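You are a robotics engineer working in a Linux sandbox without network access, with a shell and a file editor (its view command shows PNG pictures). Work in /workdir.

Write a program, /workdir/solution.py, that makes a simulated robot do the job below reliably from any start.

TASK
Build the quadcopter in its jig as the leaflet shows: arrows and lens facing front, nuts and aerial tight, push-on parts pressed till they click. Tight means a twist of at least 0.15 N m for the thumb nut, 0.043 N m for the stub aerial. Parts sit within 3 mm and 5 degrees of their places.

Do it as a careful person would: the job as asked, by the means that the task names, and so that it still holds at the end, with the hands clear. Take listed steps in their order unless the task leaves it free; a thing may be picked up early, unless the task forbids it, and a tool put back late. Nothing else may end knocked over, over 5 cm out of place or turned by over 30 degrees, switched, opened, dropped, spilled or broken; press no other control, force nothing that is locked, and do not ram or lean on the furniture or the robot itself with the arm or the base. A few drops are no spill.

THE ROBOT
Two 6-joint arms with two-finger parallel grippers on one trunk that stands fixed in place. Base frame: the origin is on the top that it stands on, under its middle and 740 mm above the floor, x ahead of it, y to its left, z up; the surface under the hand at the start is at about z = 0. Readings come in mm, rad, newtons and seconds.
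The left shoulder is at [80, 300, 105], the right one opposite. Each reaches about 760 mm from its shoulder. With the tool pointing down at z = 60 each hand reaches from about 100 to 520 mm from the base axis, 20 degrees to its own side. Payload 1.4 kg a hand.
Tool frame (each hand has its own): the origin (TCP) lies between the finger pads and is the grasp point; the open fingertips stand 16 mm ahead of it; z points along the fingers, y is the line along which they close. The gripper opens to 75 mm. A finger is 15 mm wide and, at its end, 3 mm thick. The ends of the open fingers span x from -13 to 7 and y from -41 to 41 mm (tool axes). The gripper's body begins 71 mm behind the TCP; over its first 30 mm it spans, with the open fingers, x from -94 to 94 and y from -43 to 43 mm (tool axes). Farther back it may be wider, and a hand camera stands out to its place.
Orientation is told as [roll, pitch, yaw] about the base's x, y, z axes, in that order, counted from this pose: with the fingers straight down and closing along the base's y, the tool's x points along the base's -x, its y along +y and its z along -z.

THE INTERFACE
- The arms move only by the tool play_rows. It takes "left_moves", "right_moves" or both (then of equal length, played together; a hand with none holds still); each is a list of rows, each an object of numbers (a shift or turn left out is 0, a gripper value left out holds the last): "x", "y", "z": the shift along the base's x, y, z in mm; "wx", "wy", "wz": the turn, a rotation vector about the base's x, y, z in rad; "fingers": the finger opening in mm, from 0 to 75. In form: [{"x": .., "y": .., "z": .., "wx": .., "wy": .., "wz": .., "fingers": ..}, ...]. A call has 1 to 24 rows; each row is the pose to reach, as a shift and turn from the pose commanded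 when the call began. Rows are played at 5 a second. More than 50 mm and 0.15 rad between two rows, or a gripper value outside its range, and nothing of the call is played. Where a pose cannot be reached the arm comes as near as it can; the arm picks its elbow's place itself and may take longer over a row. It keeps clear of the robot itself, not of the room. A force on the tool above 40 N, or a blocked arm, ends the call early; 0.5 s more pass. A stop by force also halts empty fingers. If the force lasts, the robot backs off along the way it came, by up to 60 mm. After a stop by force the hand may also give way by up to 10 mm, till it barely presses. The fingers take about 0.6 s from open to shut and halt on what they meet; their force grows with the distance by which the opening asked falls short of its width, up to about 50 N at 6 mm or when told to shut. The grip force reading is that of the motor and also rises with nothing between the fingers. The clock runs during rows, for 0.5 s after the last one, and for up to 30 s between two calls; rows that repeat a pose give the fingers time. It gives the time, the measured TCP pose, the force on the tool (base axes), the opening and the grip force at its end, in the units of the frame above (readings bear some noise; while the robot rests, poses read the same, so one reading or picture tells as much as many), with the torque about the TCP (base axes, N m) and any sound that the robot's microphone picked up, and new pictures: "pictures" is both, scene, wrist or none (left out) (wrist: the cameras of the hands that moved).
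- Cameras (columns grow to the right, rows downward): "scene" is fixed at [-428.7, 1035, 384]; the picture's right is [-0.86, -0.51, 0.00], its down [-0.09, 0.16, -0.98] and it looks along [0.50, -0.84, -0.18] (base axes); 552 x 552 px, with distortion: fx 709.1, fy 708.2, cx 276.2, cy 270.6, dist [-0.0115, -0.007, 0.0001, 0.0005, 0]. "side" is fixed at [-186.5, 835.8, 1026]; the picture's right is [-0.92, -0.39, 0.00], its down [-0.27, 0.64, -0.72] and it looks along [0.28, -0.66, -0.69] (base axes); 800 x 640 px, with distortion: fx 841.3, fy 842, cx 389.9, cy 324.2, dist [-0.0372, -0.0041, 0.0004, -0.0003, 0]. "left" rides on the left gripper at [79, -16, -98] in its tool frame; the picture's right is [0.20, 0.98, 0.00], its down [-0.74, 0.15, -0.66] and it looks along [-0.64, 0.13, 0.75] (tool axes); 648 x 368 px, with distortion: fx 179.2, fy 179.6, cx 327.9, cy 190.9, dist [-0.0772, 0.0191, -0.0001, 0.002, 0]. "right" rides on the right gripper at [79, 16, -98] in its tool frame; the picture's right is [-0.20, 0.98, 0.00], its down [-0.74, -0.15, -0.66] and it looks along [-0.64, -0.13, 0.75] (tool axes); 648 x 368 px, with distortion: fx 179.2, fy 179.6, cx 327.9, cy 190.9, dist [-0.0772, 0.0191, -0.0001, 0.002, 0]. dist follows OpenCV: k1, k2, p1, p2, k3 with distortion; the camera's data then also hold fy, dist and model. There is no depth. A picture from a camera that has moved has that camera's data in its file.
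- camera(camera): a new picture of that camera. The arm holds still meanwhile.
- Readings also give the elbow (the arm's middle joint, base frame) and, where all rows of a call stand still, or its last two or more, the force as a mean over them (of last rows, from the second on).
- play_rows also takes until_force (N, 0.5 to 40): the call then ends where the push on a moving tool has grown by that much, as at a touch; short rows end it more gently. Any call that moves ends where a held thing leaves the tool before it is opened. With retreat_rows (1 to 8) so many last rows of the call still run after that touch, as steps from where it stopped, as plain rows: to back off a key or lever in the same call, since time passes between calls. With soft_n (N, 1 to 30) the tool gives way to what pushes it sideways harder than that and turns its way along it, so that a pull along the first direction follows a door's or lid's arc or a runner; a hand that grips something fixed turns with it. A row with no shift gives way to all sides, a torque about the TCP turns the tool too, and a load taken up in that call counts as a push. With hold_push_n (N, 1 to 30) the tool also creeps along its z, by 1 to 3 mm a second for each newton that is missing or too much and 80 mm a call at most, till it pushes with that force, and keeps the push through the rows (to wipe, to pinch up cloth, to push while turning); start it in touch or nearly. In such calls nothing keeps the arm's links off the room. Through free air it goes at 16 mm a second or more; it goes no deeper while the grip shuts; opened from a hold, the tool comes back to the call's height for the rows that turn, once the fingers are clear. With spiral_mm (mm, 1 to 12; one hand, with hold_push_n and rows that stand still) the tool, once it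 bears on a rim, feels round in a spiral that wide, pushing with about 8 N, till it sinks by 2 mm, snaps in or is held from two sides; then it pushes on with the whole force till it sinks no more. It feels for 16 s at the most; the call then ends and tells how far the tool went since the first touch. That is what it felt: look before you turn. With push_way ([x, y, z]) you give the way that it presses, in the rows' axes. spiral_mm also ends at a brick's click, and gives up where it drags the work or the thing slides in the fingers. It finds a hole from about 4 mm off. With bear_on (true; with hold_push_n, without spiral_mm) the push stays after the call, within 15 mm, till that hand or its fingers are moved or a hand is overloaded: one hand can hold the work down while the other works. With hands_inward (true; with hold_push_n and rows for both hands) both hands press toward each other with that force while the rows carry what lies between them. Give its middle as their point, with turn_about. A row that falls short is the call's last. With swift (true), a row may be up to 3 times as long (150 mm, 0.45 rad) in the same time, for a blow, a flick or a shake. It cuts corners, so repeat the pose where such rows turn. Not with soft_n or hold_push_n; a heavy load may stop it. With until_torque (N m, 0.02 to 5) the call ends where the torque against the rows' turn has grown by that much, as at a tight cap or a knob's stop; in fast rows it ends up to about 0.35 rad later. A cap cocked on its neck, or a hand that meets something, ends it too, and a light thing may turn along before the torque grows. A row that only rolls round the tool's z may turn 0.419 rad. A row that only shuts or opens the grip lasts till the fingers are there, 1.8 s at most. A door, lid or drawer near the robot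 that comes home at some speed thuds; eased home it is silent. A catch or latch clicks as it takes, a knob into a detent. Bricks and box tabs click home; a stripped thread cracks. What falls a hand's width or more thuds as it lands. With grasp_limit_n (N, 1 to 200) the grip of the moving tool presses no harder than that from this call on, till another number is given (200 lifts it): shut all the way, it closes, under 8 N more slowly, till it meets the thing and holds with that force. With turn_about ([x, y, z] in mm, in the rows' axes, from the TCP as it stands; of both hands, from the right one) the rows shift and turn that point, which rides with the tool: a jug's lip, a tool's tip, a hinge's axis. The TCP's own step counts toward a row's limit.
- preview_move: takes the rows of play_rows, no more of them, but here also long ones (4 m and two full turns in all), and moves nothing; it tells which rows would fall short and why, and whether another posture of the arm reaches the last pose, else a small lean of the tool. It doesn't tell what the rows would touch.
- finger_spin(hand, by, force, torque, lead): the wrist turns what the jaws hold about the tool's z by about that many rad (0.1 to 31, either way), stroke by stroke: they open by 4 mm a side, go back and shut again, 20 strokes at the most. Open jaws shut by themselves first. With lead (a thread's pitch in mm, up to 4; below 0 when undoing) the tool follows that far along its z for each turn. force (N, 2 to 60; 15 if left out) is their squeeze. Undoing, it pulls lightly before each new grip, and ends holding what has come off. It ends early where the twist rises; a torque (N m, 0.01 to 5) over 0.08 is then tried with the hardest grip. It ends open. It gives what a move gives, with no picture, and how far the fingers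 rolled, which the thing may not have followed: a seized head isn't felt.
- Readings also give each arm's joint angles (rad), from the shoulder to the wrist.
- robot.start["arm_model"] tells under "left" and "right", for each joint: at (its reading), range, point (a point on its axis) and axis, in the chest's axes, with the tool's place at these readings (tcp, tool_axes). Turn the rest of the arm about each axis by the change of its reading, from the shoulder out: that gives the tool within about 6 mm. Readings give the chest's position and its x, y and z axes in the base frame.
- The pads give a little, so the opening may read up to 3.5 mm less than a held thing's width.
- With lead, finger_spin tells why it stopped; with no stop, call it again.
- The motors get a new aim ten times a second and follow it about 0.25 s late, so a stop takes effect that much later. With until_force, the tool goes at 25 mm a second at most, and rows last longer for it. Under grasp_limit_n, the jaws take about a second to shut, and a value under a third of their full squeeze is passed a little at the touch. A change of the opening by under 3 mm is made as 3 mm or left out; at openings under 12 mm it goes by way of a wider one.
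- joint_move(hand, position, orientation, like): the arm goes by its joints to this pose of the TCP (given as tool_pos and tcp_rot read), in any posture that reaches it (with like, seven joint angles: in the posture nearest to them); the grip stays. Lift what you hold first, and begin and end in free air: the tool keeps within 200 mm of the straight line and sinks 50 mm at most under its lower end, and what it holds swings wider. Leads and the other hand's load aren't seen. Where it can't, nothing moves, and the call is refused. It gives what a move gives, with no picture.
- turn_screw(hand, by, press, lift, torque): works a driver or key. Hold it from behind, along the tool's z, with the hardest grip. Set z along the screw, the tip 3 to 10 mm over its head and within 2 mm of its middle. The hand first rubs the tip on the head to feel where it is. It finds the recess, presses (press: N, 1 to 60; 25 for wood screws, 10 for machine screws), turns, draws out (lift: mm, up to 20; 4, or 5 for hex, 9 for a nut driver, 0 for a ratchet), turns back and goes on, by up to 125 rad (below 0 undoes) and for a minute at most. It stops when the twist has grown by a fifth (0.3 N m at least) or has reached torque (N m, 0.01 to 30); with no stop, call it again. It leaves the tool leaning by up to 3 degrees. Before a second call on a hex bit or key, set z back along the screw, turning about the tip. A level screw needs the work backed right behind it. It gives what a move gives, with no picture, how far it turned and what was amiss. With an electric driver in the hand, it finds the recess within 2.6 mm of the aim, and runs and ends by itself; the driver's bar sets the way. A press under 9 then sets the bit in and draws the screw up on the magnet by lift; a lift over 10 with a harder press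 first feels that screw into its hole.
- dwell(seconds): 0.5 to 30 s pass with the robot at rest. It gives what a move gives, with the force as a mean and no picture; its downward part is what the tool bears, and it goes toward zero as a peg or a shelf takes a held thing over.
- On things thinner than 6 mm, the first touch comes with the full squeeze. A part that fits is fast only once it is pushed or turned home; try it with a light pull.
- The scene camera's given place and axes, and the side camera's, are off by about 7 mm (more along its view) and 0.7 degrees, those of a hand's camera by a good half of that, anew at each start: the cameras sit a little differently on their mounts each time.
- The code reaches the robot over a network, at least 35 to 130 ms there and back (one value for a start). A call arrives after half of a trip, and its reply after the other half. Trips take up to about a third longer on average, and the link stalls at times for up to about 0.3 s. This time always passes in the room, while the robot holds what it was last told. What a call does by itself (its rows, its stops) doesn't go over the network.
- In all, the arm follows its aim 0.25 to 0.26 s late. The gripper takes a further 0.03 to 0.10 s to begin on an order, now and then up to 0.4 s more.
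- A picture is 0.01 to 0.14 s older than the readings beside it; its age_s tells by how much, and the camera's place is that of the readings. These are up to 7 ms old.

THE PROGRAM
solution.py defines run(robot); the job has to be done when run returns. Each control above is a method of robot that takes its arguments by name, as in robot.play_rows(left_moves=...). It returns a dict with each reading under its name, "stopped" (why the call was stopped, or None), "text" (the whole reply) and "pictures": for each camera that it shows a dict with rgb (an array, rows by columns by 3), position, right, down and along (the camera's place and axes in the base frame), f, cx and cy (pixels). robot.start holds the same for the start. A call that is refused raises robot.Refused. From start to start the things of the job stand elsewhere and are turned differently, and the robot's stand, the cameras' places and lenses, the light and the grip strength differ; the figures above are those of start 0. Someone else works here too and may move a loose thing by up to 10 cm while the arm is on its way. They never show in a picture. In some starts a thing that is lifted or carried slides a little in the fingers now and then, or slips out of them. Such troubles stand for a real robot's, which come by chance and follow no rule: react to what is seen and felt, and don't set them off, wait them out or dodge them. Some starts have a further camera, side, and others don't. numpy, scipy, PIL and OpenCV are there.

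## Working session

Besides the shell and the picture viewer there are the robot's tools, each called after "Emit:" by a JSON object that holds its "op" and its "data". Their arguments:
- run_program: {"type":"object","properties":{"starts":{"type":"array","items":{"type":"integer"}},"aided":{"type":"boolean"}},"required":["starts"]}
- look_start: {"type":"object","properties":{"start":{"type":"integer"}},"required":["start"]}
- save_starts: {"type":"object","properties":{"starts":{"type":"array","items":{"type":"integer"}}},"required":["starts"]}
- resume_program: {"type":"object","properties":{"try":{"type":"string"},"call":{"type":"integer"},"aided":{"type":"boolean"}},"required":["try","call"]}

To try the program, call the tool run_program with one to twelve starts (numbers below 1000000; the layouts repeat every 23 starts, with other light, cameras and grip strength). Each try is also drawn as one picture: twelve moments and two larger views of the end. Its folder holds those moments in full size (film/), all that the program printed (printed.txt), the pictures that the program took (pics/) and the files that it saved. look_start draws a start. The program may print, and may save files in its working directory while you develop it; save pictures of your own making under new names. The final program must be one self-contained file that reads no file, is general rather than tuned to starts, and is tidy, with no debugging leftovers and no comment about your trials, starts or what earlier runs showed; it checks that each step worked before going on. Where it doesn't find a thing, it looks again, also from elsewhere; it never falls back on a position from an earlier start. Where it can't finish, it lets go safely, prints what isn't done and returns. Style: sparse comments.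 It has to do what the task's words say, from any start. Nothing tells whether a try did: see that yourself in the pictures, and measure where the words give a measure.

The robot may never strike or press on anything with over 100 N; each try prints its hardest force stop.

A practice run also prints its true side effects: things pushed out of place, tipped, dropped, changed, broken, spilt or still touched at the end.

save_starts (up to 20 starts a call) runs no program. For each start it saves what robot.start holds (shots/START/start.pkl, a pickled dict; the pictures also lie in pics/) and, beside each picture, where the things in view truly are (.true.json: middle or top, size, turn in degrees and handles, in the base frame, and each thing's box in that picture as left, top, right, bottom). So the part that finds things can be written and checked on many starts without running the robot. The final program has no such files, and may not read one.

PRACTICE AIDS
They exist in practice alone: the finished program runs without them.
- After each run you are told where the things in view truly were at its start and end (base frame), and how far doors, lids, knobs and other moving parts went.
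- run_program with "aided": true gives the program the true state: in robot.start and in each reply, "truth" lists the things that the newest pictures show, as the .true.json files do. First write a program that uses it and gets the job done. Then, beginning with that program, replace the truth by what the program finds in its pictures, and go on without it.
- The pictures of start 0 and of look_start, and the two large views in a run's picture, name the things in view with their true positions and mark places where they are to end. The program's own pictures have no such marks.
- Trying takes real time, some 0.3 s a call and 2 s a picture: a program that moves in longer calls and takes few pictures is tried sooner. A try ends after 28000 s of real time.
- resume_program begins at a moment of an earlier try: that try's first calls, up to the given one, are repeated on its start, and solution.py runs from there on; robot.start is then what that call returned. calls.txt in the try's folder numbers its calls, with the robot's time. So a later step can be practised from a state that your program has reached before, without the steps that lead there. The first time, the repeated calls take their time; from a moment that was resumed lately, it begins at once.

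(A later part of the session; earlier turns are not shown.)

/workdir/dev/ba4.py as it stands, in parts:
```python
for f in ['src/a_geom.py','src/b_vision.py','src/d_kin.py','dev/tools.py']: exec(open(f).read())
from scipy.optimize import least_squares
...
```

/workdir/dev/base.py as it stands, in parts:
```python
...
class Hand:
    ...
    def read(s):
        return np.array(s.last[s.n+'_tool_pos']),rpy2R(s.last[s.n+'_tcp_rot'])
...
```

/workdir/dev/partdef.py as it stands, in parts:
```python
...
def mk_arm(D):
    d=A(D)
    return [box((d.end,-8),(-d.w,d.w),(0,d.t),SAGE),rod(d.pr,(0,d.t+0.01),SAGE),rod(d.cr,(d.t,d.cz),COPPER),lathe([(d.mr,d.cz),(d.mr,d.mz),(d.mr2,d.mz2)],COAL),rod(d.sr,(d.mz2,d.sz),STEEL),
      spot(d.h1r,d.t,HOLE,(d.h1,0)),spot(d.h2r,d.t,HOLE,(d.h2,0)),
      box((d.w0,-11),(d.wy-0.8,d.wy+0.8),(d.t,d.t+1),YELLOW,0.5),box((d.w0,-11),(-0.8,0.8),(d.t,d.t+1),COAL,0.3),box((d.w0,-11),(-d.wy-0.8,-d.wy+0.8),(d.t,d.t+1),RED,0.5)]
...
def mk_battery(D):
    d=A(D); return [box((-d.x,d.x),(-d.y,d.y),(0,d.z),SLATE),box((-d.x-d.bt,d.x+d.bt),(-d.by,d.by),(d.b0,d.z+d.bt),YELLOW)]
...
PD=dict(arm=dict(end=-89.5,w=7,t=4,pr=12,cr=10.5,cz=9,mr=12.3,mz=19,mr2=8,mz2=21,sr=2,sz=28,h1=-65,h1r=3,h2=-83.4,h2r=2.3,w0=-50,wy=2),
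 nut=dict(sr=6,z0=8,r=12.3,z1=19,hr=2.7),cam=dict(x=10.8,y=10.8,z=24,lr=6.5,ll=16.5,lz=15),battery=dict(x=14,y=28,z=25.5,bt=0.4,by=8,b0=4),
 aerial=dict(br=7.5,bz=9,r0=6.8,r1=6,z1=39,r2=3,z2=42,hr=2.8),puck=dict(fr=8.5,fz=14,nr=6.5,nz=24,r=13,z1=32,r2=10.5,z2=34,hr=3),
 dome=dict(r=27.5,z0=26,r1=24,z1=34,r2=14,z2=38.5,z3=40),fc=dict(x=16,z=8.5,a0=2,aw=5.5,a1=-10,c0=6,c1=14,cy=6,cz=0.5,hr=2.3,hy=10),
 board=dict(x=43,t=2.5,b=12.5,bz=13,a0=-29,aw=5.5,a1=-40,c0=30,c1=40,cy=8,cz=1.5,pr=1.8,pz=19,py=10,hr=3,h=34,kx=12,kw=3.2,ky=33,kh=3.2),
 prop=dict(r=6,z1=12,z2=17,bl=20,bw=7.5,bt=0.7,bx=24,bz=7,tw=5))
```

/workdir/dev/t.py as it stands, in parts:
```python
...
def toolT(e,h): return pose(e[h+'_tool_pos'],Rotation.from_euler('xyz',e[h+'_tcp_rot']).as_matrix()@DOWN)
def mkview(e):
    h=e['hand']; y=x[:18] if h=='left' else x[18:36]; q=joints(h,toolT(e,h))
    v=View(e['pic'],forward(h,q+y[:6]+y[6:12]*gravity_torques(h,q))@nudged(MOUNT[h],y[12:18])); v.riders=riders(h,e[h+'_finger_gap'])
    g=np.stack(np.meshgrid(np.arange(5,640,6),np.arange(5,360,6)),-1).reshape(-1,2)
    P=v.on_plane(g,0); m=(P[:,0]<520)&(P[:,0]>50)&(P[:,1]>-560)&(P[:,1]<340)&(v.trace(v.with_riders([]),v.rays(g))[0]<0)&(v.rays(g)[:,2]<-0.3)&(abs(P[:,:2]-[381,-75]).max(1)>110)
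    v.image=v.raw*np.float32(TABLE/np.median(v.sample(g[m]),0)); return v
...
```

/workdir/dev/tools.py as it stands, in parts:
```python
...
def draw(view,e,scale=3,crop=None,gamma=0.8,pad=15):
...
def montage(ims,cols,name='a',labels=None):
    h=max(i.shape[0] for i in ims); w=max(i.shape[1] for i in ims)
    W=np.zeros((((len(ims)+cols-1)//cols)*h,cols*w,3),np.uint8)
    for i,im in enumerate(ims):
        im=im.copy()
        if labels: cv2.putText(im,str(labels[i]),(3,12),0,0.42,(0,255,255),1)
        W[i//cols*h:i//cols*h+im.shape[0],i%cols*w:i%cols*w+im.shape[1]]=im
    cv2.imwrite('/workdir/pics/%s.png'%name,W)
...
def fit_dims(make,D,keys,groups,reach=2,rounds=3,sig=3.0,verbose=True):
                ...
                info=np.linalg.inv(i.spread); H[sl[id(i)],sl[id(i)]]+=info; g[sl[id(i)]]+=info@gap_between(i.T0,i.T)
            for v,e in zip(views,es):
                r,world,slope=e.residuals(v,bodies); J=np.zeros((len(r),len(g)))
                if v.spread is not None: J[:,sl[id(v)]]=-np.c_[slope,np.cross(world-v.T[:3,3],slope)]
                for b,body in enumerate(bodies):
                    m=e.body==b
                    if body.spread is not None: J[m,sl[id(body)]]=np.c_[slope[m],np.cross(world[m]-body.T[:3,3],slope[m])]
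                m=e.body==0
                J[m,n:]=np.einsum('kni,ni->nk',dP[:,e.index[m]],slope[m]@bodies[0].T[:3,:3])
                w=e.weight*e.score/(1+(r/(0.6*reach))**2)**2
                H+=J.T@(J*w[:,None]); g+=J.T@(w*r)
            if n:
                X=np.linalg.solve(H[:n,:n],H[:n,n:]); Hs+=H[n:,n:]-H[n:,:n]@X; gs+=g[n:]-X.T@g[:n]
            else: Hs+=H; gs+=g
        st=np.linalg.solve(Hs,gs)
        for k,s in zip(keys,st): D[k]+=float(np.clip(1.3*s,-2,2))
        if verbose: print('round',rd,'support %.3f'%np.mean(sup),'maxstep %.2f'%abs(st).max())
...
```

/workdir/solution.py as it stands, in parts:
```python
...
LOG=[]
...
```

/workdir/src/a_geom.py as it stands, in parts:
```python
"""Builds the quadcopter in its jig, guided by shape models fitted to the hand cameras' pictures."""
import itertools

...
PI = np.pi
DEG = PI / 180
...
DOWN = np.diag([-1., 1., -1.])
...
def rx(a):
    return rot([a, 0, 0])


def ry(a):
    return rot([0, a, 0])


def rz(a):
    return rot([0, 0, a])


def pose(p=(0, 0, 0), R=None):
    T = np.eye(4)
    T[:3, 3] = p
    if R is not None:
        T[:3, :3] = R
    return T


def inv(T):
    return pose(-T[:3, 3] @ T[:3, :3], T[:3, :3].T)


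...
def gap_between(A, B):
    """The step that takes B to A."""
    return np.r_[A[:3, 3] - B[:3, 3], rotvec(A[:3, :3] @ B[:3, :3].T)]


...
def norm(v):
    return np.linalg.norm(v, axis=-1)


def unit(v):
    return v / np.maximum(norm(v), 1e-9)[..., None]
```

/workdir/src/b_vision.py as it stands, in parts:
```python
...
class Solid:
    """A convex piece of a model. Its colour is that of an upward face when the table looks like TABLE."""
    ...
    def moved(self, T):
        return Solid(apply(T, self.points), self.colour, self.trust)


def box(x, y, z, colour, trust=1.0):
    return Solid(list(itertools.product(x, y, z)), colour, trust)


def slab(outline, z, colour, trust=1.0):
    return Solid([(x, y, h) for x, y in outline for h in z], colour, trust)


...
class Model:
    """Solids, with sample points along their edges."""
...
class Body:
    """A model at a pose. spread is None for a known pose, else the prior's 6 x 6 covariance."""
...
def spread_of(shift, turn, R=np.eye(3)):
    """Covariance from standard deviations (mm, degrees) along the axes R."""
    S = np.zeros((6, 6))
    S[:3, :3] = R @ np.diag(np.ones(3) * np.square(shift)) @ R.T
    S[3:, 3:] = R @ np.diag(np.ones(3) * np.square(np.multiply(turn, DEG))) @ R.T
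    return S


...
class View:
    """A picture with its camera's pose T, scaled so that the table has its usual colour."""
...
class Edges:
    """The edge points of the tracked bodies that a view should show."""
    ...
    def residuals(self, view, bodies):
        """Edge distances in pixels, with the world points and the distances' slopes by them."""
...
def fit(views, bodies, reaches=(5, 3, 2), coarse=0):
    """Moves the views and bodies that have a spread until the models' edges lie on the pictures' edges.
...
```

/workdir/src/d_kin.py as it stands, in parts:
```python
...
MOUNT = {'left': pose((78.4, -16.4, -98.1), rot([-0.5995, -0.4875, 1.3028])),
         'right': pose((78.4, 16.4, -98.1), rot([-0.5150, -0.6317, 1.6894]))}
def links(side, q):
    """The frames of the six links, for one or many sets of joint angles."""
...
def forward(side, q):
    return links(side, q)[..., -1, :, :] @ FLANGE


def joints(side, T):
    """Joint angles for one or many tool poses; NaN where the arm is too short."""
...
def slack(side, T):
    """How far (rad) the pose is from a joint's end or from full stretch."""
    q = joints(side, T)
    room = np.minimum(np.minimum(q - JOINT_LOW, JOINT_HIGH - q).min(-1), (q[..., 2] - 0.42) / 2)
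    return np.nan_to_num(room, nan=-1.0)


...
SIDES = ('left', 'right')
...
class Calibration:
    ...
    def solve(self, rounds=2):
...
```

```bash
cd /workdir; cat > /tmp/q.py <<'E'
exec(open('dev/t.py').read().split('FIX=')[0])
ims=[]
es=[e for e in L if e['tag']=='battery']
B=[Body(Model(mk_battery(PD['battery'])),pose([478.4,207.4,0],rz(-1*DEG))),Body(Model(mk_arm(PD['arm'])),pose([379.5,234,0],rz(99*DEG)))]
for e in es[1:5]:
    v=mkview(e); ims.append(draw(v,Edges(v,B),1,crop=(0,0,648,368))); print(e['left_tool_pos'],e['pic']['position'],(toolT(e,'left')@MOUNT['left'])[:3,3])
montage(ims,2)
E
python3 /tmp/q.py; sed -n 150,177p runs/006_start0/calls.txt | tr '\n' ';'
```

```text
[516.1, 211.7, 70.5] [449.5 105.6  91.8] [449.36 106.22  91.93]
[547.7, 193.1, 86.3] [462.  166.7 175.8] [461.99 166.91 175.79]
[517.7, 189.9, 65.4] [394.7 206.8  88.8] [394.49 207.24  89.01]
[509.1, 166.4, 70.2] [481.3 286.7  95.9] [481.46 287.33  95.74]
150 221.0 s play_rows;151 223.5 s play_rows;152 226.4 s play_rows;153 228.9 s play_rows;154 232.8 s play_rows;155 236.3 s play_rows;156 238.8 s play_rows;157 241.2 s play_rows;158 243.5 s play_rows;159 245.8 s play_rows;160 248.3 s play_rows;161 250.8 s play_rows;162 254.6 s play_rows;163 258.3 s play_rows;164 260.8 s play_rows;165 263.2 s play_rows;166 265.7 s play_rows;167 268.2 s play_rows;168 270.4 s play_rows;169 272.9 s play_rows;170 276.5 s play_rows;171 278.8 s play_rows;172 281.0 s play_rows;173 283.5 s play_rows;174 286.0 s play_rows;175 288.4 s play_rows;176 290.9 s play_rows;177 295.2 s play_rows;
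```

View /workdir/pics/a.png

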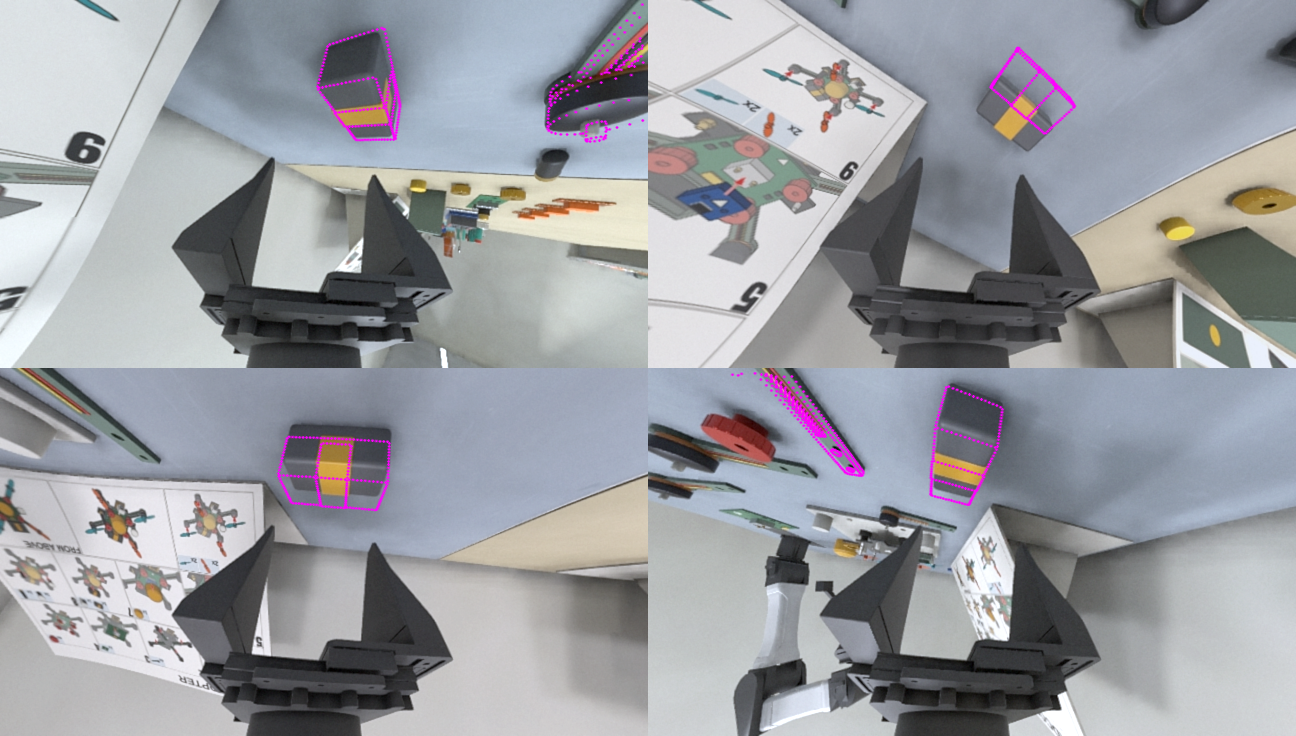

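```bash
cd /workdir; cat > /tmp/q.py <<'E'
exec(open('dev/t.py').read().split('FIX=')[0])
LL=pickle.load(open('runs/005_start0/log.pkl','rb'))
ims=[]
for e in [e for e in LL if e['tag']=='fing' and e['hand']=='right']:
    v=View(e['pic']); print(e['right_finger_gap'])
    if e['right_finger_gap']>60 or e['right_finger_gap']<20: ims.append(draw(v,None,2,crop=(170,140,500,368),gamma=0.5))
for e in [e for e in LL if e['tag']=='grip'][:3]:
    v=View(e['pic']); ims.append(draw(v,None,2,crop=(150,0,480,228),gamma=0.5))
montage(ims,2)
E
python3 /tmp/q.py
```

```text
Traceback (most recent call last):
  File "/tmp/q.py", line 5, in <module>
    v=View(e['pic']); print(e['right_finger_gap'])
                            ~^^^^^^^^^^^^^^^^^^^^
KeyError: 'right_finger_gap'
```

View /workdir/pics/a.png

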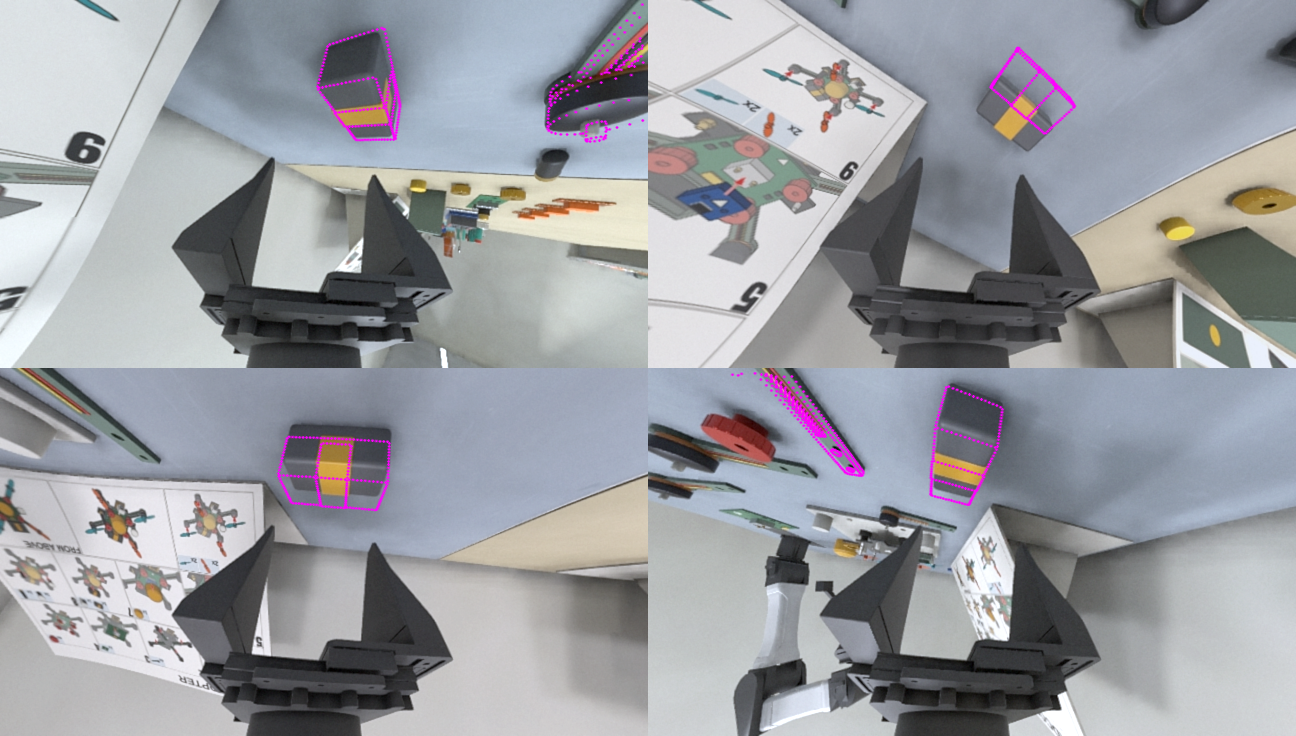

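```bash
cd /workdir; cat > /tmp/q.py <<'E'
exec(open('dev/t.py').read().split('FIX=')[0])
LL=pickle.load(open('runs/005_start0/log.pkl','rb'))
ims=[]
F=[e for e in LL if e['tag']=='fing' and e['hand']=='right']; print(F[0].keys())
for e in [F[0],F[2],F[4]]:
    v=View(e['pic']); ims.append(draw(v,None,2,crop=(170,140,500,368),gamma=0.5))
for e in [e for e in LL if e['tag']=='grip'][:3]:
    v=View(e['pic']); ims.append(draw(v,None,1,crop=(0,0,648,368),gamma=0.5))
montage(ims,2)
E
python3 /tmp/q.py && echo ok
```

```text
dict_keys(['tag', 'hand', 'pic'])
ok
```

View /workdir/pics/a.png

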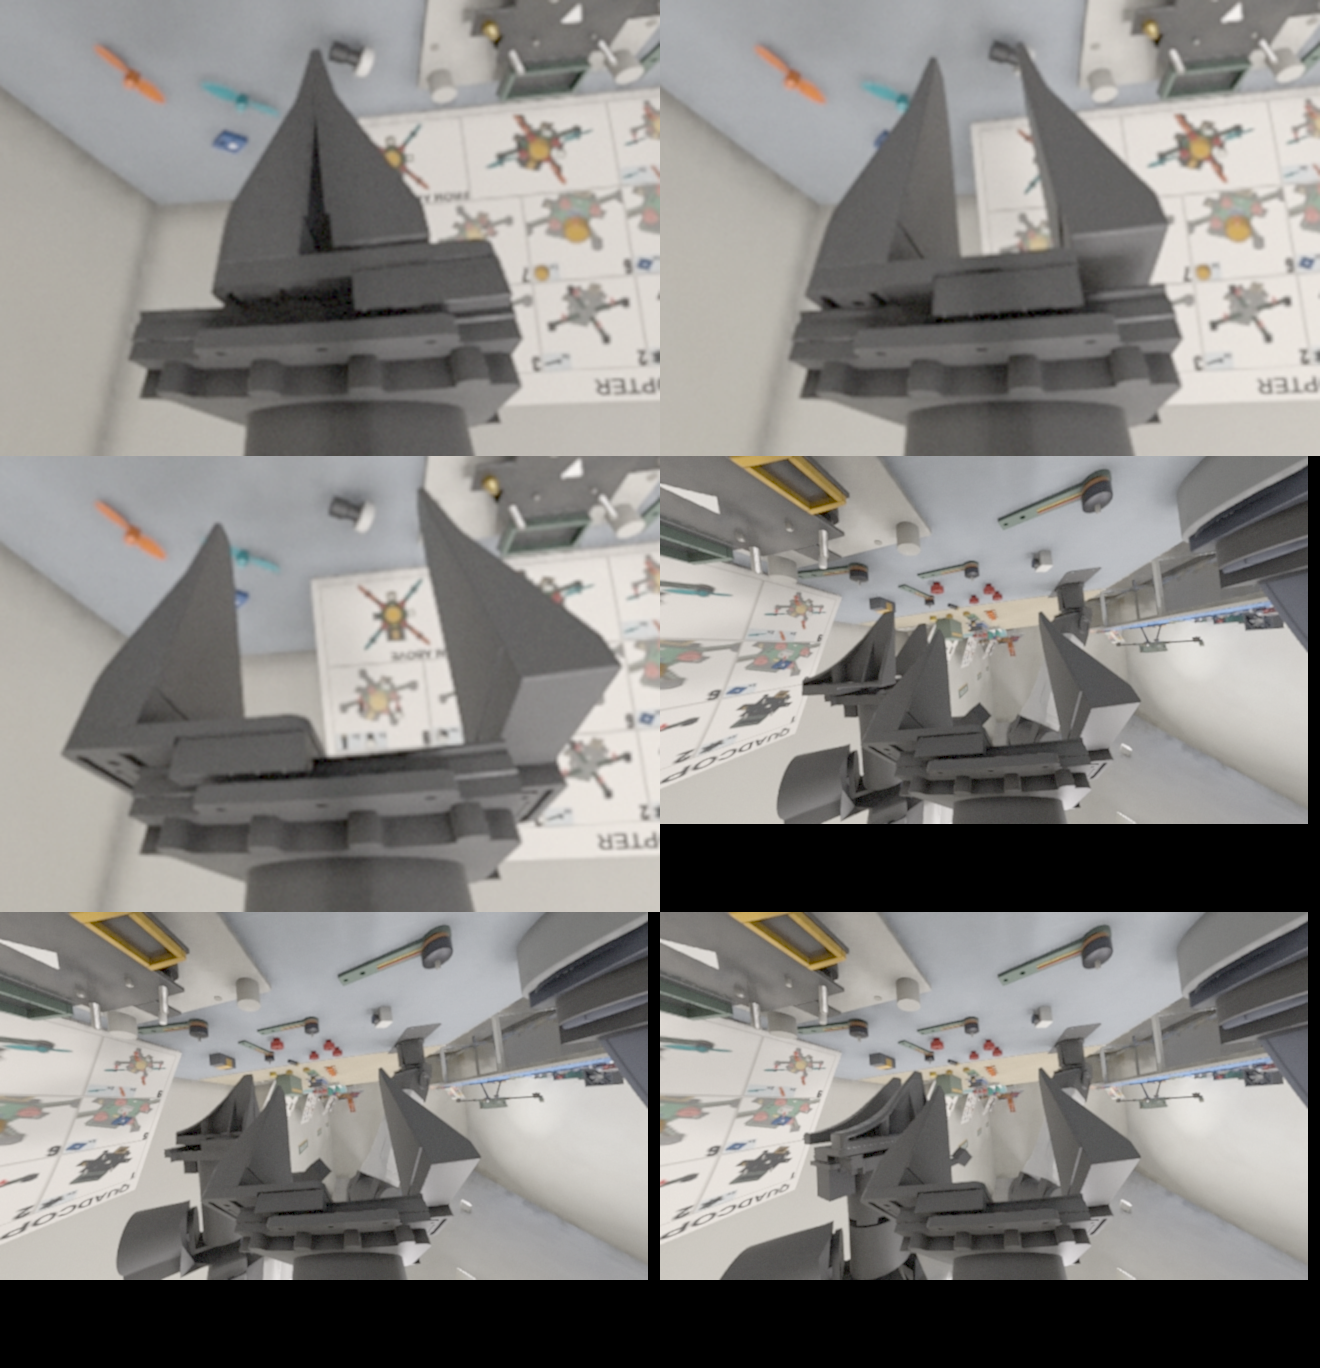

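```bash
cd /workdir; cat > dev/fing.py <<'E'
for f in ['src/a_geom.py','src/b_vision.py','src/d_kin.py','dev/tools.py']: exec(open(f).read())
GRIP=(62,62,65)
FD=dict(xt=3,xb=-4,t0=2.2,z0=16,x1=6.5,t1=7,z1=0,b1=-19,x2=7,t2=27,z2=-42,b2=-45,zb2=-24,b3=-62,zb3=-42,gi=0.0)
def mk(D,gap):
    d=type('D',(),D); S=[]
    for s in (-1,1):
        def P(pts): return [(x,s*(gap/2+y),z) for x,y,z in pts]
        knee=[(d.x1,d.gi,d.z1),(d.x1,d.t1,d.z1),(d.b1,d.gi,d.z1),(d.b1,3,d.z1)]
        S.append(Solid(P([(d.xt,d.gi,d.z0),(d.xt,d.t0,d.z0),(d.xb,d.gi,d.z0),(d.xb,d.t0,d.z0)]+knee),GRIP))
        S.append(Solid(P(knee+[(d.x2,d.gi,d.z2),(d.x2,d.t2,d.z2),(d.b2,d.gi,d.zb2),(d.b3,d.gi,d.zb3),(d.b3,15,d.zb3)]),GRIP))
        S.append(box((-90,9),sorted((s*(gap/2-35),s*(gap/2+30))),(-70,d.z2+2),GRIP,0))
    return S
groups=[]
for s in range(26):
    st=pickle.load(open(f'shots/{s}/start.pkl','rb'))
    for h in SIDES:
        v=View(st['pictures'][h],MOUNT[h]); v.T0=v.T; v.spread=spread_of(2.2,0.4); groups.append((v,st[h+'_finger_gap'],None))
LL=pickle.load(open('runs/005_start0/log.pkl','rb'))
for h in SIDES:
    for e,g in zip([e for e in LL if e['tag']=='fing' and e['hand']==h],(0,15,30,50,75)):
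        v=View(e['pic'],MOUNT[h]); v.spread=None; groups.append((v,g,groups[SIDES.index(h)][0]))
D=dict(FD); keys=[k for k in D if k not in('z0',)]; sig=np.array([{'gi':0.3,'xt':1.5,'x1':1,'x2':1.5,'t0':0.7}.get(k,4) for k in keys])
for rd in range(9):
    reach=5 if rd<3 else 2.5
    cache={}; Hs=np.diag(sig**-2.); gs=np.array([FD[k]-D[k] for k in keys])/sig**2; out=[]
    for v,gap,same in groups:
        gap=round(gap)
        if gap not in cache:
            M=Model(mk(D,gap),1.5); dP=[]
            for k in keys:
                c=np.vstack([s.points for s in mk({**D,k:D[k]+0.01},gap)]); dP.append((c[M.first]*(1-M.share[:,None])+c[M.second]*M.share[:,None]-M.points)/0.01)
            cache[gap]=M,np.array(dP)
        M,dP=cache[gap]; b=Body(M,np.eye(4))
        if same: v.T=same.T
        else:
            v.T=v.T0; v.spread=spread_of(2.2,0.4)
        e,=fit([v],[b],(7,4,reach) if not same else (reach,)); out.append((v,e,b.support))
        r,world,slope=e.residuals(v,[b]); w=e.weight*e.score/(1+(r/(0.6*reach))**2)**2*(5 if same else 1)
        J=np.c_[-np.c_[slope,np.cross(world-v.T[:3,3],slope)],np.einsum('kni,ni->nk',dP[:,e.index],slope)]
        H=J.T@(J*w[:,None]); g=J.T@(w*r)
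        if same: Hs+=H[6:,6:]; gs+=g[6:]; continue
        info=np.linalg.inv(v.spread); H[:6,:6]+=info; g[:6]+=info@gap_between(v.T0,v.T)
        X=np.linalg.solve(H[:6,:6],H[:6,6:]); Hs+=H[6:,6:]-H[6:,:6]@X; gs+=g[6:]-X.T@g[:6]
    st=np.linalg.solve(Hs,gs)
    for k,s in zip(keys,st): D[k]+=float(np.clip(s,-3,3))
    print(rd,'%.2f %.2f'%(np.mean([o[2] for o in out]),abs(st).max()))
print({k:round(v,2) for k,v in D.items()})
E_=np.array([gap_between(v.T,v.T0) for v,g,s in groups[:52]])*[1,1,1,57,57,57]
print(E_[:2],E_[::2].mean(0),E_[1::2].mean(0),E_.std(0),np.sqrt(np.diag(groups[0][0].doubt))*[1,1,1,57,57,57])
montage([draw(out[k][0],out[k][1],3,crop=(200,140,480,280),gamma=0.6) for k in (8,13,57,59)],2)
E
time python3 dev/fing.py
```

```text
0 0.44 9.64
1 0.45 11.17
2 0.48 11.25
3 0.55 8.16
4 0.60 7.11
5 0.67 9.53
6 0.71 8.31
7 0.73 10.17
8 0.76 8.90
{'xt': 9.43, 'xb': -2.47, 't0': 2.72, 'z0': 16, 'x1': 8.56, 't1': 7.48, 'z1': -8.55, 'b1': -22.71, 'x2': 8.56, 't2': 21.53, 'z2': -42.97, 'b2': -42.0, 'zb2': -27.0, 'b3': -61.98, 'zb3': -42.0, 'gi': 0.06}
[[ 3.22  2.69  0.86 -0.39  0.21 -0.05]
 [ 2.07 -0.82  0.88  0.07  0.07  0.05]] [ 2.57  0.09  0.59 -0.17  0.16  0.04] [ 1.37  0.18  1.    0.01  0.11 -0.  ] [2.52 1.63 3.27 0.23 0.13 0.15] [0.48 0.84 0.61 0.22 0.29 0.31]
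real	0m6.644s
user	0m6.357s
sys	0m0.368s
```

```bash
cd /workdir; sed -i 's/range(9)/range(25)/; s/print(rd,.*/if rd>21: print(rd,"%.2f"%np.mean([o[2] for o in out]),st)/' dev/fing.py; python3 dev/fing.py && echo ok
```

```text
22 0.84 [-0.13 -0.06  0.01 -0.11 -0.01 -0.02 -0.23 -0.12 -0.15  0.36  5.57 -8.19 -3.02  3.    0.01]
23 0.84 [-0.13 -0.16  0.01 -0.1  -0.   -0.04 -0.02 -0.1  -0.11  0.25 -3.    3.    4.91 -5.72  0.  ]
24 0.85 [-0.12 -0.05  0.01 -0.11 -0.01  0.   -0.23 -0.11  0.08 -0.23  5.06 -7.41 -3.02  3.    0.  ]
{'xt': 7.04, 'xb': -4.99, 't0': 2.81, 'z0': 16, 'x1': 7.15, 't1': 7.6, 'z1': -11.09, 'b1': -26.26, 'x2': 6.96, 't2': 21.62, 'z2': -44.4, 'b2': -42.0, 'zb2': -27.0, 'b3': -61.98, 'zb3': -42.0, 'gi': 0.23}
[[ 1.5   2.74  0.19 -0.31  0.08 -0.08]
 [ 0.37 -0.92  0.15 -0.01 -0.07  0.08]] [ 1.49 -0.02  0.46 -0.13  0.08  0.02] [ 0.2   0.32  0.46 -0.04  0.01  0.01] [3.06 1.8  3.1  0.18 0.15 0.14] [0.48 0.84 0.6  0.21 0.29 0.31]
ok
```

View /workdir/pics/a.png

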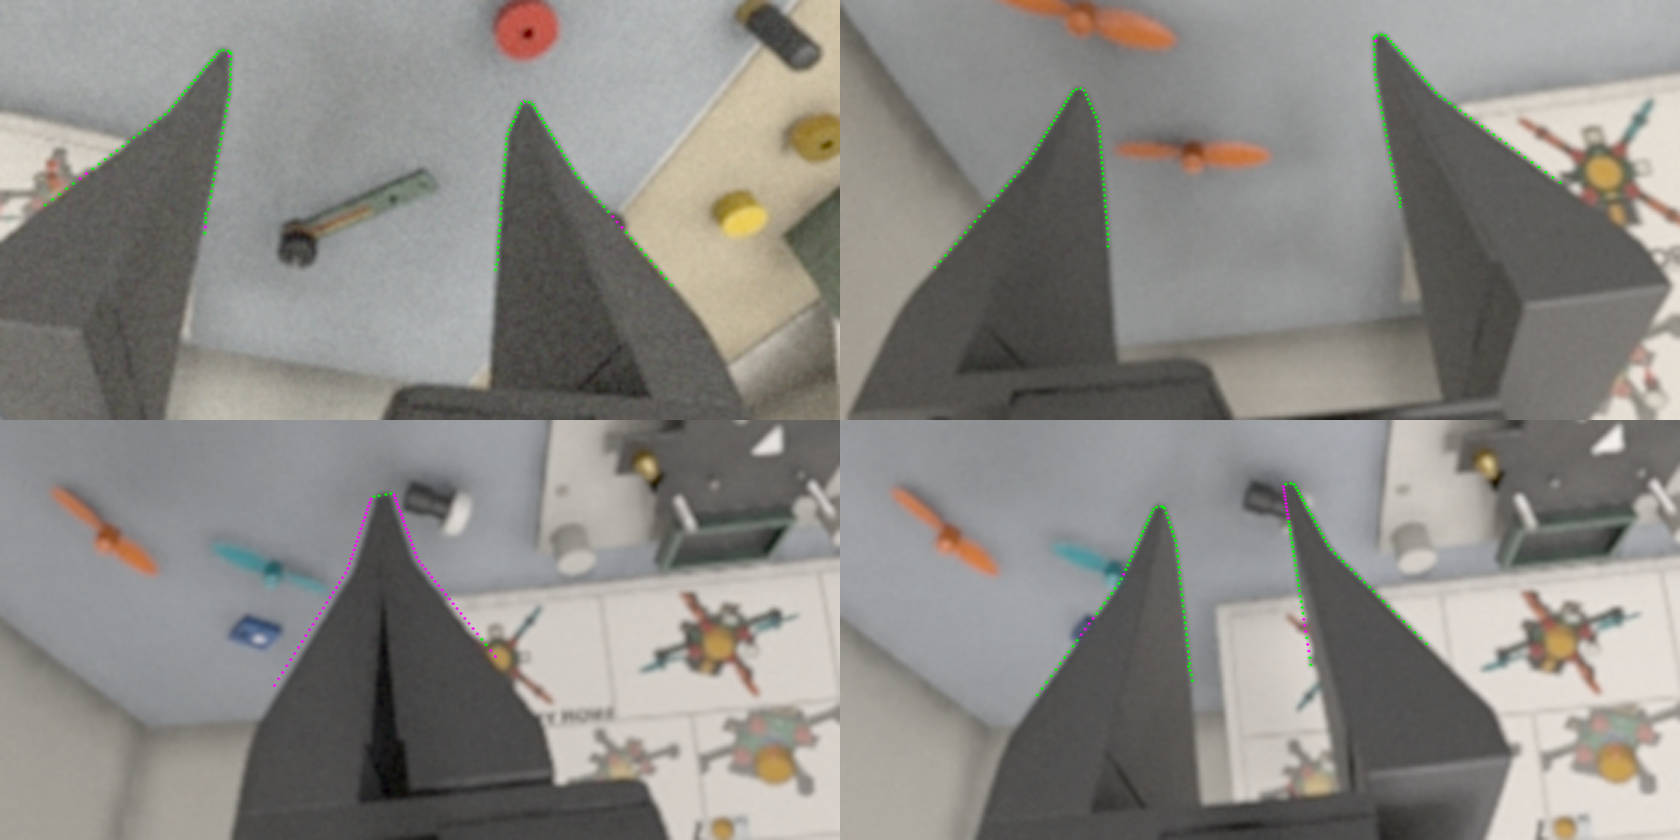

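```bash
cd /workdir; cat > src/c_models.py <<'E'


# ---------------------------------------------------------------- the things, in mm, as they sit in the finished quadcopter

GREY, BLACK, STEEL, WHITE = (178, 175, 170), (62, 62, 64), (190, 190, 190), (205, 205, 208)
MOSS, BRASS, HOLE, COAL = (68, 84, 74), (170, 135, 60), (25, 25, 28), (52, 52, 56)
RED, SAGE, COPPER, GREEN = (175, 52, 47), (85, 105, 97), (120, 75, 45), (55, 97, 70)
BLUE, YELLOW, SLATE = (48, 76, 135), (205, 155, 58), (88, 91, 99)
TEAL, ORANGE = (46, 135, 153), (215, 95, 42)
CORNERS = [(1, 1), (1, -1), (-1, -1), (-1, 1)]


def rounded(x, y, z, r, colour):
    cuts = [(0, r, r), (r, 0, r), (r, r, 0), (0.42 * r,) * 3, (0.3 * r, 0.3 * r, r), (0.3 * r, r, 0.3 * r),
            (r, 0.3 * r, 0.3 * r)]
    return Solid([p for a, b, c in cuts for p in itertools.product((a - x, x - a), (b - y, y - b), (c, z - c))], colour)


def rim(x, y, wall, z, colour):
    inner = (x[0] + wall, x[1] - wall)
    return [box((x[0], inner[0]), (-y, y), z, colour), box((inner[1], x[1]), (-y, y), z, colour),
            box(inner, (-y, wall - y), z, colour), box(inner, (y - wall, y), z, colour)]


def arrow(base, tip, width, z):
    return slab([(base, -width), (base, width), (tip, 0)], (z, z + 0.2), WHITE)


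def jig_solids():
    solids = [box((-97.4, 97.4), (-97.4, 97.4), (0, 6), GREY), box((-43.7, 43.7), (-43.7, 43.7), (25, 28), BLACK),
              arrow(6.94, -9.54, 7.72, 28), box((-77.6, -43.7), (-15.8, 15.8), (25, 28), BLACK),
              box((43.7, 89.6), (-32.3, 32.3), (25, 28), BLACK), box((-11.8, 11.8), (-69.7, -43.7), (25, 28), BLACK),
              box((-11.8, 11.8), (43.7, 69.7), (25, 28), BLACK), rod(4.6, (28, 34.4), BRASS, (0, -60)),
              rod(2.7, (34.4, 40.2), BRASS, (0, -60)), rod(2.9, (28, 38), STEEL, (0, 60))]
    solids += rim((-76.4, -49.5), 14.44, 3, (28, 33.2), YELLOW) + rim((50.7, 87.5), 31.7, 2.9, (28, 35.9), MOSS)
    for a, b in CORNERS:
        solids += [rod(10.75, (6, 28), GREY, (80 * a, 80 * b)), rod(2.25, (28, 48.8), STEEL, (34 * a, 34 * b)),
                   rod(1.46, (28, 32.7), STEEL, (21 * a, 21 * b)), rod(10, (6, 10), HOLE, (34 * a, 34 * b), 0.3),
                   rod(5.4, (10, 25), HOLE, (34 * a, 34 * b), 0.3)]
    return solids


def finger_solids(gap):
    solids = []
    for s in (-1, 1):
        tip = [(6.2, 0.2, 15.8), (6.2, 2.8, 15.8), (-5.8, 0.2, 15.8), (-5.8, 2.8, 15.8)]
        knee = [(6.3, 0.2, -11.4), (6.3, 7.6, -11.4), (-27, 0.2, -11.4), (-27, 3, -11.4)]
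        root = [(6.1, 0.2, -44.7), (6.1, 21.6, -44.7), (-43, 0.2, -27), (-63, 0.2, -42), (-63, 15, -42)]
        solids += [Solid([(x, s * (gap / 2 + y), z) for x, y, z in piece], BLACK) for piece in (tip + knee, knee + root)]
        solids.append(box((-94, 9), (s * (gap / 2 - 35), s * (gap / 2 + 30)), (-70, -42.5), BLACK, 0))
    return solids + [box((-94, 12), (-50, 50), (-160, -62), BLACK, 0)]


@functools.lru_cache(64)
def gripper_model(gap):
    return Model(finger_solids(gap), 1.5)
E
cat > src/e_room.py <<'E'


# ---------------------------------------------------------------- room to move

def skin(solids, spacing):
    """Points over the surfaces of convex solids."""
    points = []
    for s in solids:
        for tri in s.points[ConvexHull(s.points).simplices]:
            n = int(norm(tri - tri[[1, 2, 0]]).max() / spacing * 2) + 1
            points += [np.array([(i, j, n - i - j) for i in range(n + 1) for j in range(n + 1 - i)]) / n @ tri]
    points = np.vstack(points)
    corners = np.vstack([s.points for s in solids if len(s.points) < 12] + [points[:1]])
    return np.vstack([corners, points[np.unique((points / spacing).round(), axis=0, return_index=True)[1]]])


FINGER_TIP = skin(finger_solids(0)[3:4], 3)
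FINGER_ROOT = skin(finger_solids(0)[4:6], 11)
HAND = {side: skin([box((-94, 12), (-50, 50), (-160, -64), BLACK),
                    box((-21, 21), (-21, 21), (-24, 2), BLACK).moved(MOUNT[side]),
                    box((12, 70), (-15, 15), (-135, -100), BLACK)], 13) for side in SIDES}
LINKS = [(2, skin([box((-45, 260), (-38, 38), (-40, 95), BLACK)], 40)),
         (3, skin([box((-40, 100), (-36, 36), (-108, 35), BLACK)], 25))]
BULK = [(1, (0, 0, 60), 50), (1, (0, 0, 160), 45), (2, (0, 0, 10), 60), (2, (90, 0, 60), 42), (2, (170, 0, 60), 42),
        (3, (0, 0, 0), 50), (3, (55, 0, -70), 50), (5, (0, 0, -20), 50), (5, (0, 0, -100), 85),
        (5, (-120, 0, -60), 38), (5, (-44, 0, -150), 48)]


def finger_points(points, gap):
    one = points + [0, gap / 2, 0]
    return np.vstack([one, one * [1, -1, 1]])


def placed(T, points):
    """Points in many frames at once: (..., n, 3)."""
    return points @ np.swapaxes(T[..., :3, :3], -1, -2) + T[..., None, :3, 3]


def bulk(side, q):
    """Middles of the balls that stand for an arm."""
    frames = links(side, q)
    return np.stack([placed(frames[..., k, :, :], np.array([at], float))[..., 0, :] for k, at, _ in BULK], -2)


class Heights:
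    """A map of how high things stand, a cell to the millimetre."""

    ORIGIN, SHAPE = np.array([-300, -800]), (1600, 1250)

    def __init__(self, ground=None, solids=()):
        self.map = np.zeros(self.SHAPE, np.float32) if ground is None else ground.copy()
        for points in sorted(solids, key=lambda p: p[:, 2].max()):
            cells = points[:, :2] - self.ORIGIN
            lo = np.maximum(cells.min(0).astype(int) - 1, 0)
            patch = self.map[lo[1]:int(cells[:, 1].max()) + 3, lo[0]:int(cells[:, 0].max()) + 3]
            if patch.size:
                outline = cv2.convexHull(np.round((cells - lo) * 8).astype(np.int32))
                mask = cv2.fillConvexPoly(np.zeros(patch.shape, np.uint8), outline, 1, shift=3)
                np.maximum(patch, mask * np.float32(points[:, 2].max()), out=patch)
        self.wider = {0: self.map}

    @classmethod
    def cells(cls):
        return np.meshgrid(np.arange(cls.SHAPE[1]) + cls.ORIGIN[0], np.arange(cls.SHAPE[0]) + cls.ORIGIN[1])

    def above(self, points, margin):
        """The points' heights over whatever stands within margin of them."""
        if margin not in self.wider:
            grown = self.map
            for k in range(margin):
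                grown = cv2.dilate(grown, cv2.getStructuringElement(cv2.MORPH_RECT if k % 2 else cv2.MORPH_CROSS, (3, 3)))
            self.wider[margin] = grown
        i = np.clip((points[..., 1] - self.ORIGIN[1] + 0.5).astype(int), 0, self.SHAPE[0] - 1)
        j = np.clip((points[..., 0] - self.ORIGIN[0] + 0.5).astype(int), 0, self.SHAPE[1] - 1)
        return points[..., 2] - self.wider[margin][i, j]

    def room(self, side, q, gap, extra=0, load=None):
        """By how much the arm clears everything at these true joint angles; extra widens the margins."""
        frames = links(side, q)
        tool = frames[..., -1, :, :] @ FLANGE
        body = np.vstack([finger_points(FINGER_ROOT, gap), HAND[side]])
        tips = finger_points(FINGER_TIP, gap) if load is None else np.vstack([finger_points(FINGER_TIP, gap), load])
        room = np.minimum(self.above(placed(tool, tips[::3] if extra > 4 else tips), 2 + extra).min(-1),
                          self.above(placed(tool, body), 6 + extra).min(-1) - 3)
        for k, points in LINKS:
            room = np.minimum(room, self.above(placed(frames[..., k, :, :], points), 6 + extra).min(-1) - 10)
        return room
E
sed -i 's/^import itertools/import functools\nimport itertools/' src/a_geom.py
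cat > dev/e2.py <<'E'
import pickle,time
np.set_printoptions(precision=2,suppress=True,linewidth=170)
def toolT(e,h): return pose(e[h+'_tool_pos'],Rotation.from_euler('xyz',e[h+'_tcp_rot']).as_matrix()@DOWN)
def ground0():
    x,y=Heights.cells()
    g=np.clip((x-465)*1.6,55,270); g[(x>720)|(y<-570)|(y>640)]=900; g[y>480]=np.maximum(g[y>480],75)
    g[np.hypot(x,y)<55]=900; g[np.hypot(x-60,abs(y)-300)<55]=170
    return g.astype(np.float32)
TURNS=np.array([rz(a)@ry(-p)@rx(s)@DOWN for a in np.arange(24)*PI/12 for p in (-0.2,0,0.15,0.3,0.45,0.6) for s in (-0.3,0,0.3)])
def look(H,side,P,dists,qnow,qother):
    ray=MOUNT[side][:3,:3]@unit(np.array([0,-0.42,1]))
    T=np.array([pose(P-R@(MOUNT[side][:3,3]+d*ray),R) for R in TURNS for d in dists]); dd=np.tile(dists,len(TURNS))
    ok=slack(side,T)>0.1; T=T[ok]; dd=dd[ok]; q=joints(side,T)
    R_=np.array([b[2] for b in BULK]); ob=bulk([s for s in SIDES if s!=side][0],qother)
    ok=(H.room(side,q,75,12)>15)&(q[:,2]<2.5)&((norm(bulk(side,q)[:,:,None]-ob)-R_-R_[:,None]).min((1,2))>20); T=T[ok]; q=q[ok]; dd=dd[ok]
    cost=3*(1+(T[:,:3,:3]@ray)[:,2])+0.1*abs(q-qnow).max(1)+abs(dd-dists[0])/150
    for k in np.argsort(cost)[:40]:
        if H.room(side,qnow+np.linspace(0.3,1,15)[:,None]*(q[k]-qnow),75,12).min()>5: return q[k]
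def run(robot):
    H=Heights(ground0()); LOG=[]; last=robot.start
    aim={h:joints(h,toolT(last,h)) for h in SIDES}
    def log(h,r,tag): LOG.append(dict(tag=tag,hand=h,aim=aim[h].copy(),pic=r['pictures'].get(h),**{k:v for k,v in r.items() if k.startswith(('left_','right_'))}))
    for h in SIDES: log(h,last,'start')
    def go(h,q,tag,pics='wrist'):
        for n in range(2,60):
            Ts=forward(h,aim[h]+np.linspace(0,1,n+1)[:,None]*(q-aim[h])); st=np.array([gap_between(a,b) for a,b in zip(Ts[1:],Ts)])
            if norm(st[:,:3]).max()<40 and norm(st[:,3:]).max()<0.14: break
        Ts=list(Ts)+[Ts[-1]]*2
        for k in range(0,len(Ts)-1,24):
            rows=[dict(zip(('x','y','z','wx','wy','wz'),map(float,gap_between(T,Ts[k])))) for T in Ts[k+1:k+25]]
            r=robot.play_rows(**{h+'_moves':rows},pictures=pics if k+25>=len(Ts) else 'none')
            if r['stopped'] or 'out of reach' in r['text']: print('STOP',h,tag,r['stopped'],[l for l in r['text'].split('\n') if 'reach' in l])
        aim[h]=q; log(h,r,tag); return r
    park={h:joints(h,pose([260,s*370,160],rz(s*0.35)@DOWN)) for h,s in zip(SIDES,(1,-1))}
    go('right',park['right'],'park','none'); go('left',park['left'],'park','none')
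    for h,s,o in (('left',1,'right'),('right',-1,'left')):
        for x,y in [(170,450),(390,450),(570,400),(540,200),(400,50),(220,20),(110,140),(290,260)]:
            q=look(H,h,np.array([x,s*y,0.]),[250,220,290,330],aim[h],aim[o])
            if q is None: print('none',h,x,y); continue
            go(h,q,'survey')
        go(h,park[h],'park','none')
    pickle.dump(LOG,open('log.pkl','wb'))
E
cat src/[a-e]_*.py dev/e2.py > solution.py
cat > /tmp/fake.py <<'E'
exec(open('solution.py').read())
class R:
    start=pickle.load(open('shots/0/start.pkl','rb'))
    def play_rows(s,**k): print(len([v for kk,v in k.items() if 'moves' in kk][0]),end=' '); return dict(s.start,stopped=None,text='')
print(len(FINGER_TIP),len(FINGER_ROOT),len(HAND['left']),[len(p) for k,p in LINKS])
import os; os.chdir('/tmp'); t=time.time(); run(R()); print(time.time()-t)
for e in pickle.load(open('log.pkl','rb')): T=forward(e['hand'],e['aim']); print(e['tag'],e['aim'],T[:3,3],(T@MOUNT[e['hand']])[:3,3])
E
python3 /tmp/fake.py
```

```text
211 242 464 [93, 115]
7 7 19 9 8 7 7 7 8 12 10 9 8 6 7 8 7 18 15 10 0.8925673961639404
start [-0.01  0.45  1.34  1.37  1.58 -0.01] [398.6 297.  109.8] [321.61 280.94 209.07]
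start [0.01 0.46 1.28 1.43 1.57 0.01] [ 398.8 -297.1  119.3] [ 323.43 -280.77  219.76]
park [-0.34 -0.05  1.74  1.46  1.57  0.01] [ 260. -370.  160.] [ 191.98 -327.71  258.1 ]
park [ 0.34 -0.05  1.74  1.46  1.57 -0.01] [260. 370. 160.] [191.98 327.71 258.1 ]
survey [ 1.48 -0.24  2.04  1.43  1.75 -1.13] [144.32 464.32 136.2 ] [202.18 449.85 247.92]
survey [ 0.69 -0.17  2.05  0.94  1.73 -1.73] [340.69 440.49 129.97] [371.75 390.58 242.15]
survey [ 0.33  0.41  1.08  1.31  1.7  -1.82] [509.35 386.72 207.46] [526.44 330.48 319.64]
survey [-0.    0.34  1.34  1.15  1.76 -1.64] [489.62 223.49 168.72] [476.3  166.23 280.89]
survey [-0.38  0.48  1.22  1.41  1.77 -1.69] [407.19  78.52 136.2 ] [408.19  18.88 247.92]
survey [-0.72  0.15  1.66  1.34  1.77 -1.5 ] [240.48  41.1  136.2 ] [211.53 -11.05 247.92]
survey [-0.43 -0.39  2.19  1.39  1.93 -0.45] [138.14 181.59 129.97] [ 80.89 194.92 242.15]
survey [ 0.24 -0.    1.83  1.41  1.75 -1.06] [297.19 288.52 136.2 ] [298.19 228.88 247.92]
park [ 0.34 -0.05  1.74  1.46  1.57 -0.01] [260. 370. 160.] [191.98 327.71 258.1 ]
survey [-0.45 -0.15  1.97  1.44  1.74 -0.97] [ 195.81 -435.85  136.22] [ 137.94 -450.32  247.94]
survey [-0.13  0.35  1.41  1.4   1.77 -1.44] [ 398.24 -421.75  136.22] [ 367.56 -472.9   247.94]
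survey [-0.02  0.43  1.07  1.33  1.76 -1.65] [ 502.17 -381.68  204.86] [ 457.51 -440.86  307.53]
survey [ 0.37  0.27  1.44  1.1   1.71 -1.78] [ 481.43 -206.94  167.58] [ 472.35 -280.52  270.26]
survey [ 0.88  0.47  1.25  1.39  1.77 -1.74] [374.84 -34.73 136.22] [416.31 -77.6  247.94]
survey [ 1.19  0.21  1.54  1.4   1.57 -1.43] [218.79 -18.55 139.35] [278.48 -71.95 237.45]
survey [ 0.62 -0.12  2.    1.43  1.25  0.1 ] [ 155.28 -162.12  129.93] [ 112.35 -202.29  242.1 ]
survey [-0.24 -0.    1.83  1.41  1.4   1.06] [ 296.99 -288.59  136.22] [ 297.99 -228.95  247.94]
park [-0.34 -0.05  1.74  1.46  1.57  0.01] [ 260. -370.  160.] [ 191.98 -327.71  258.1 ]
```

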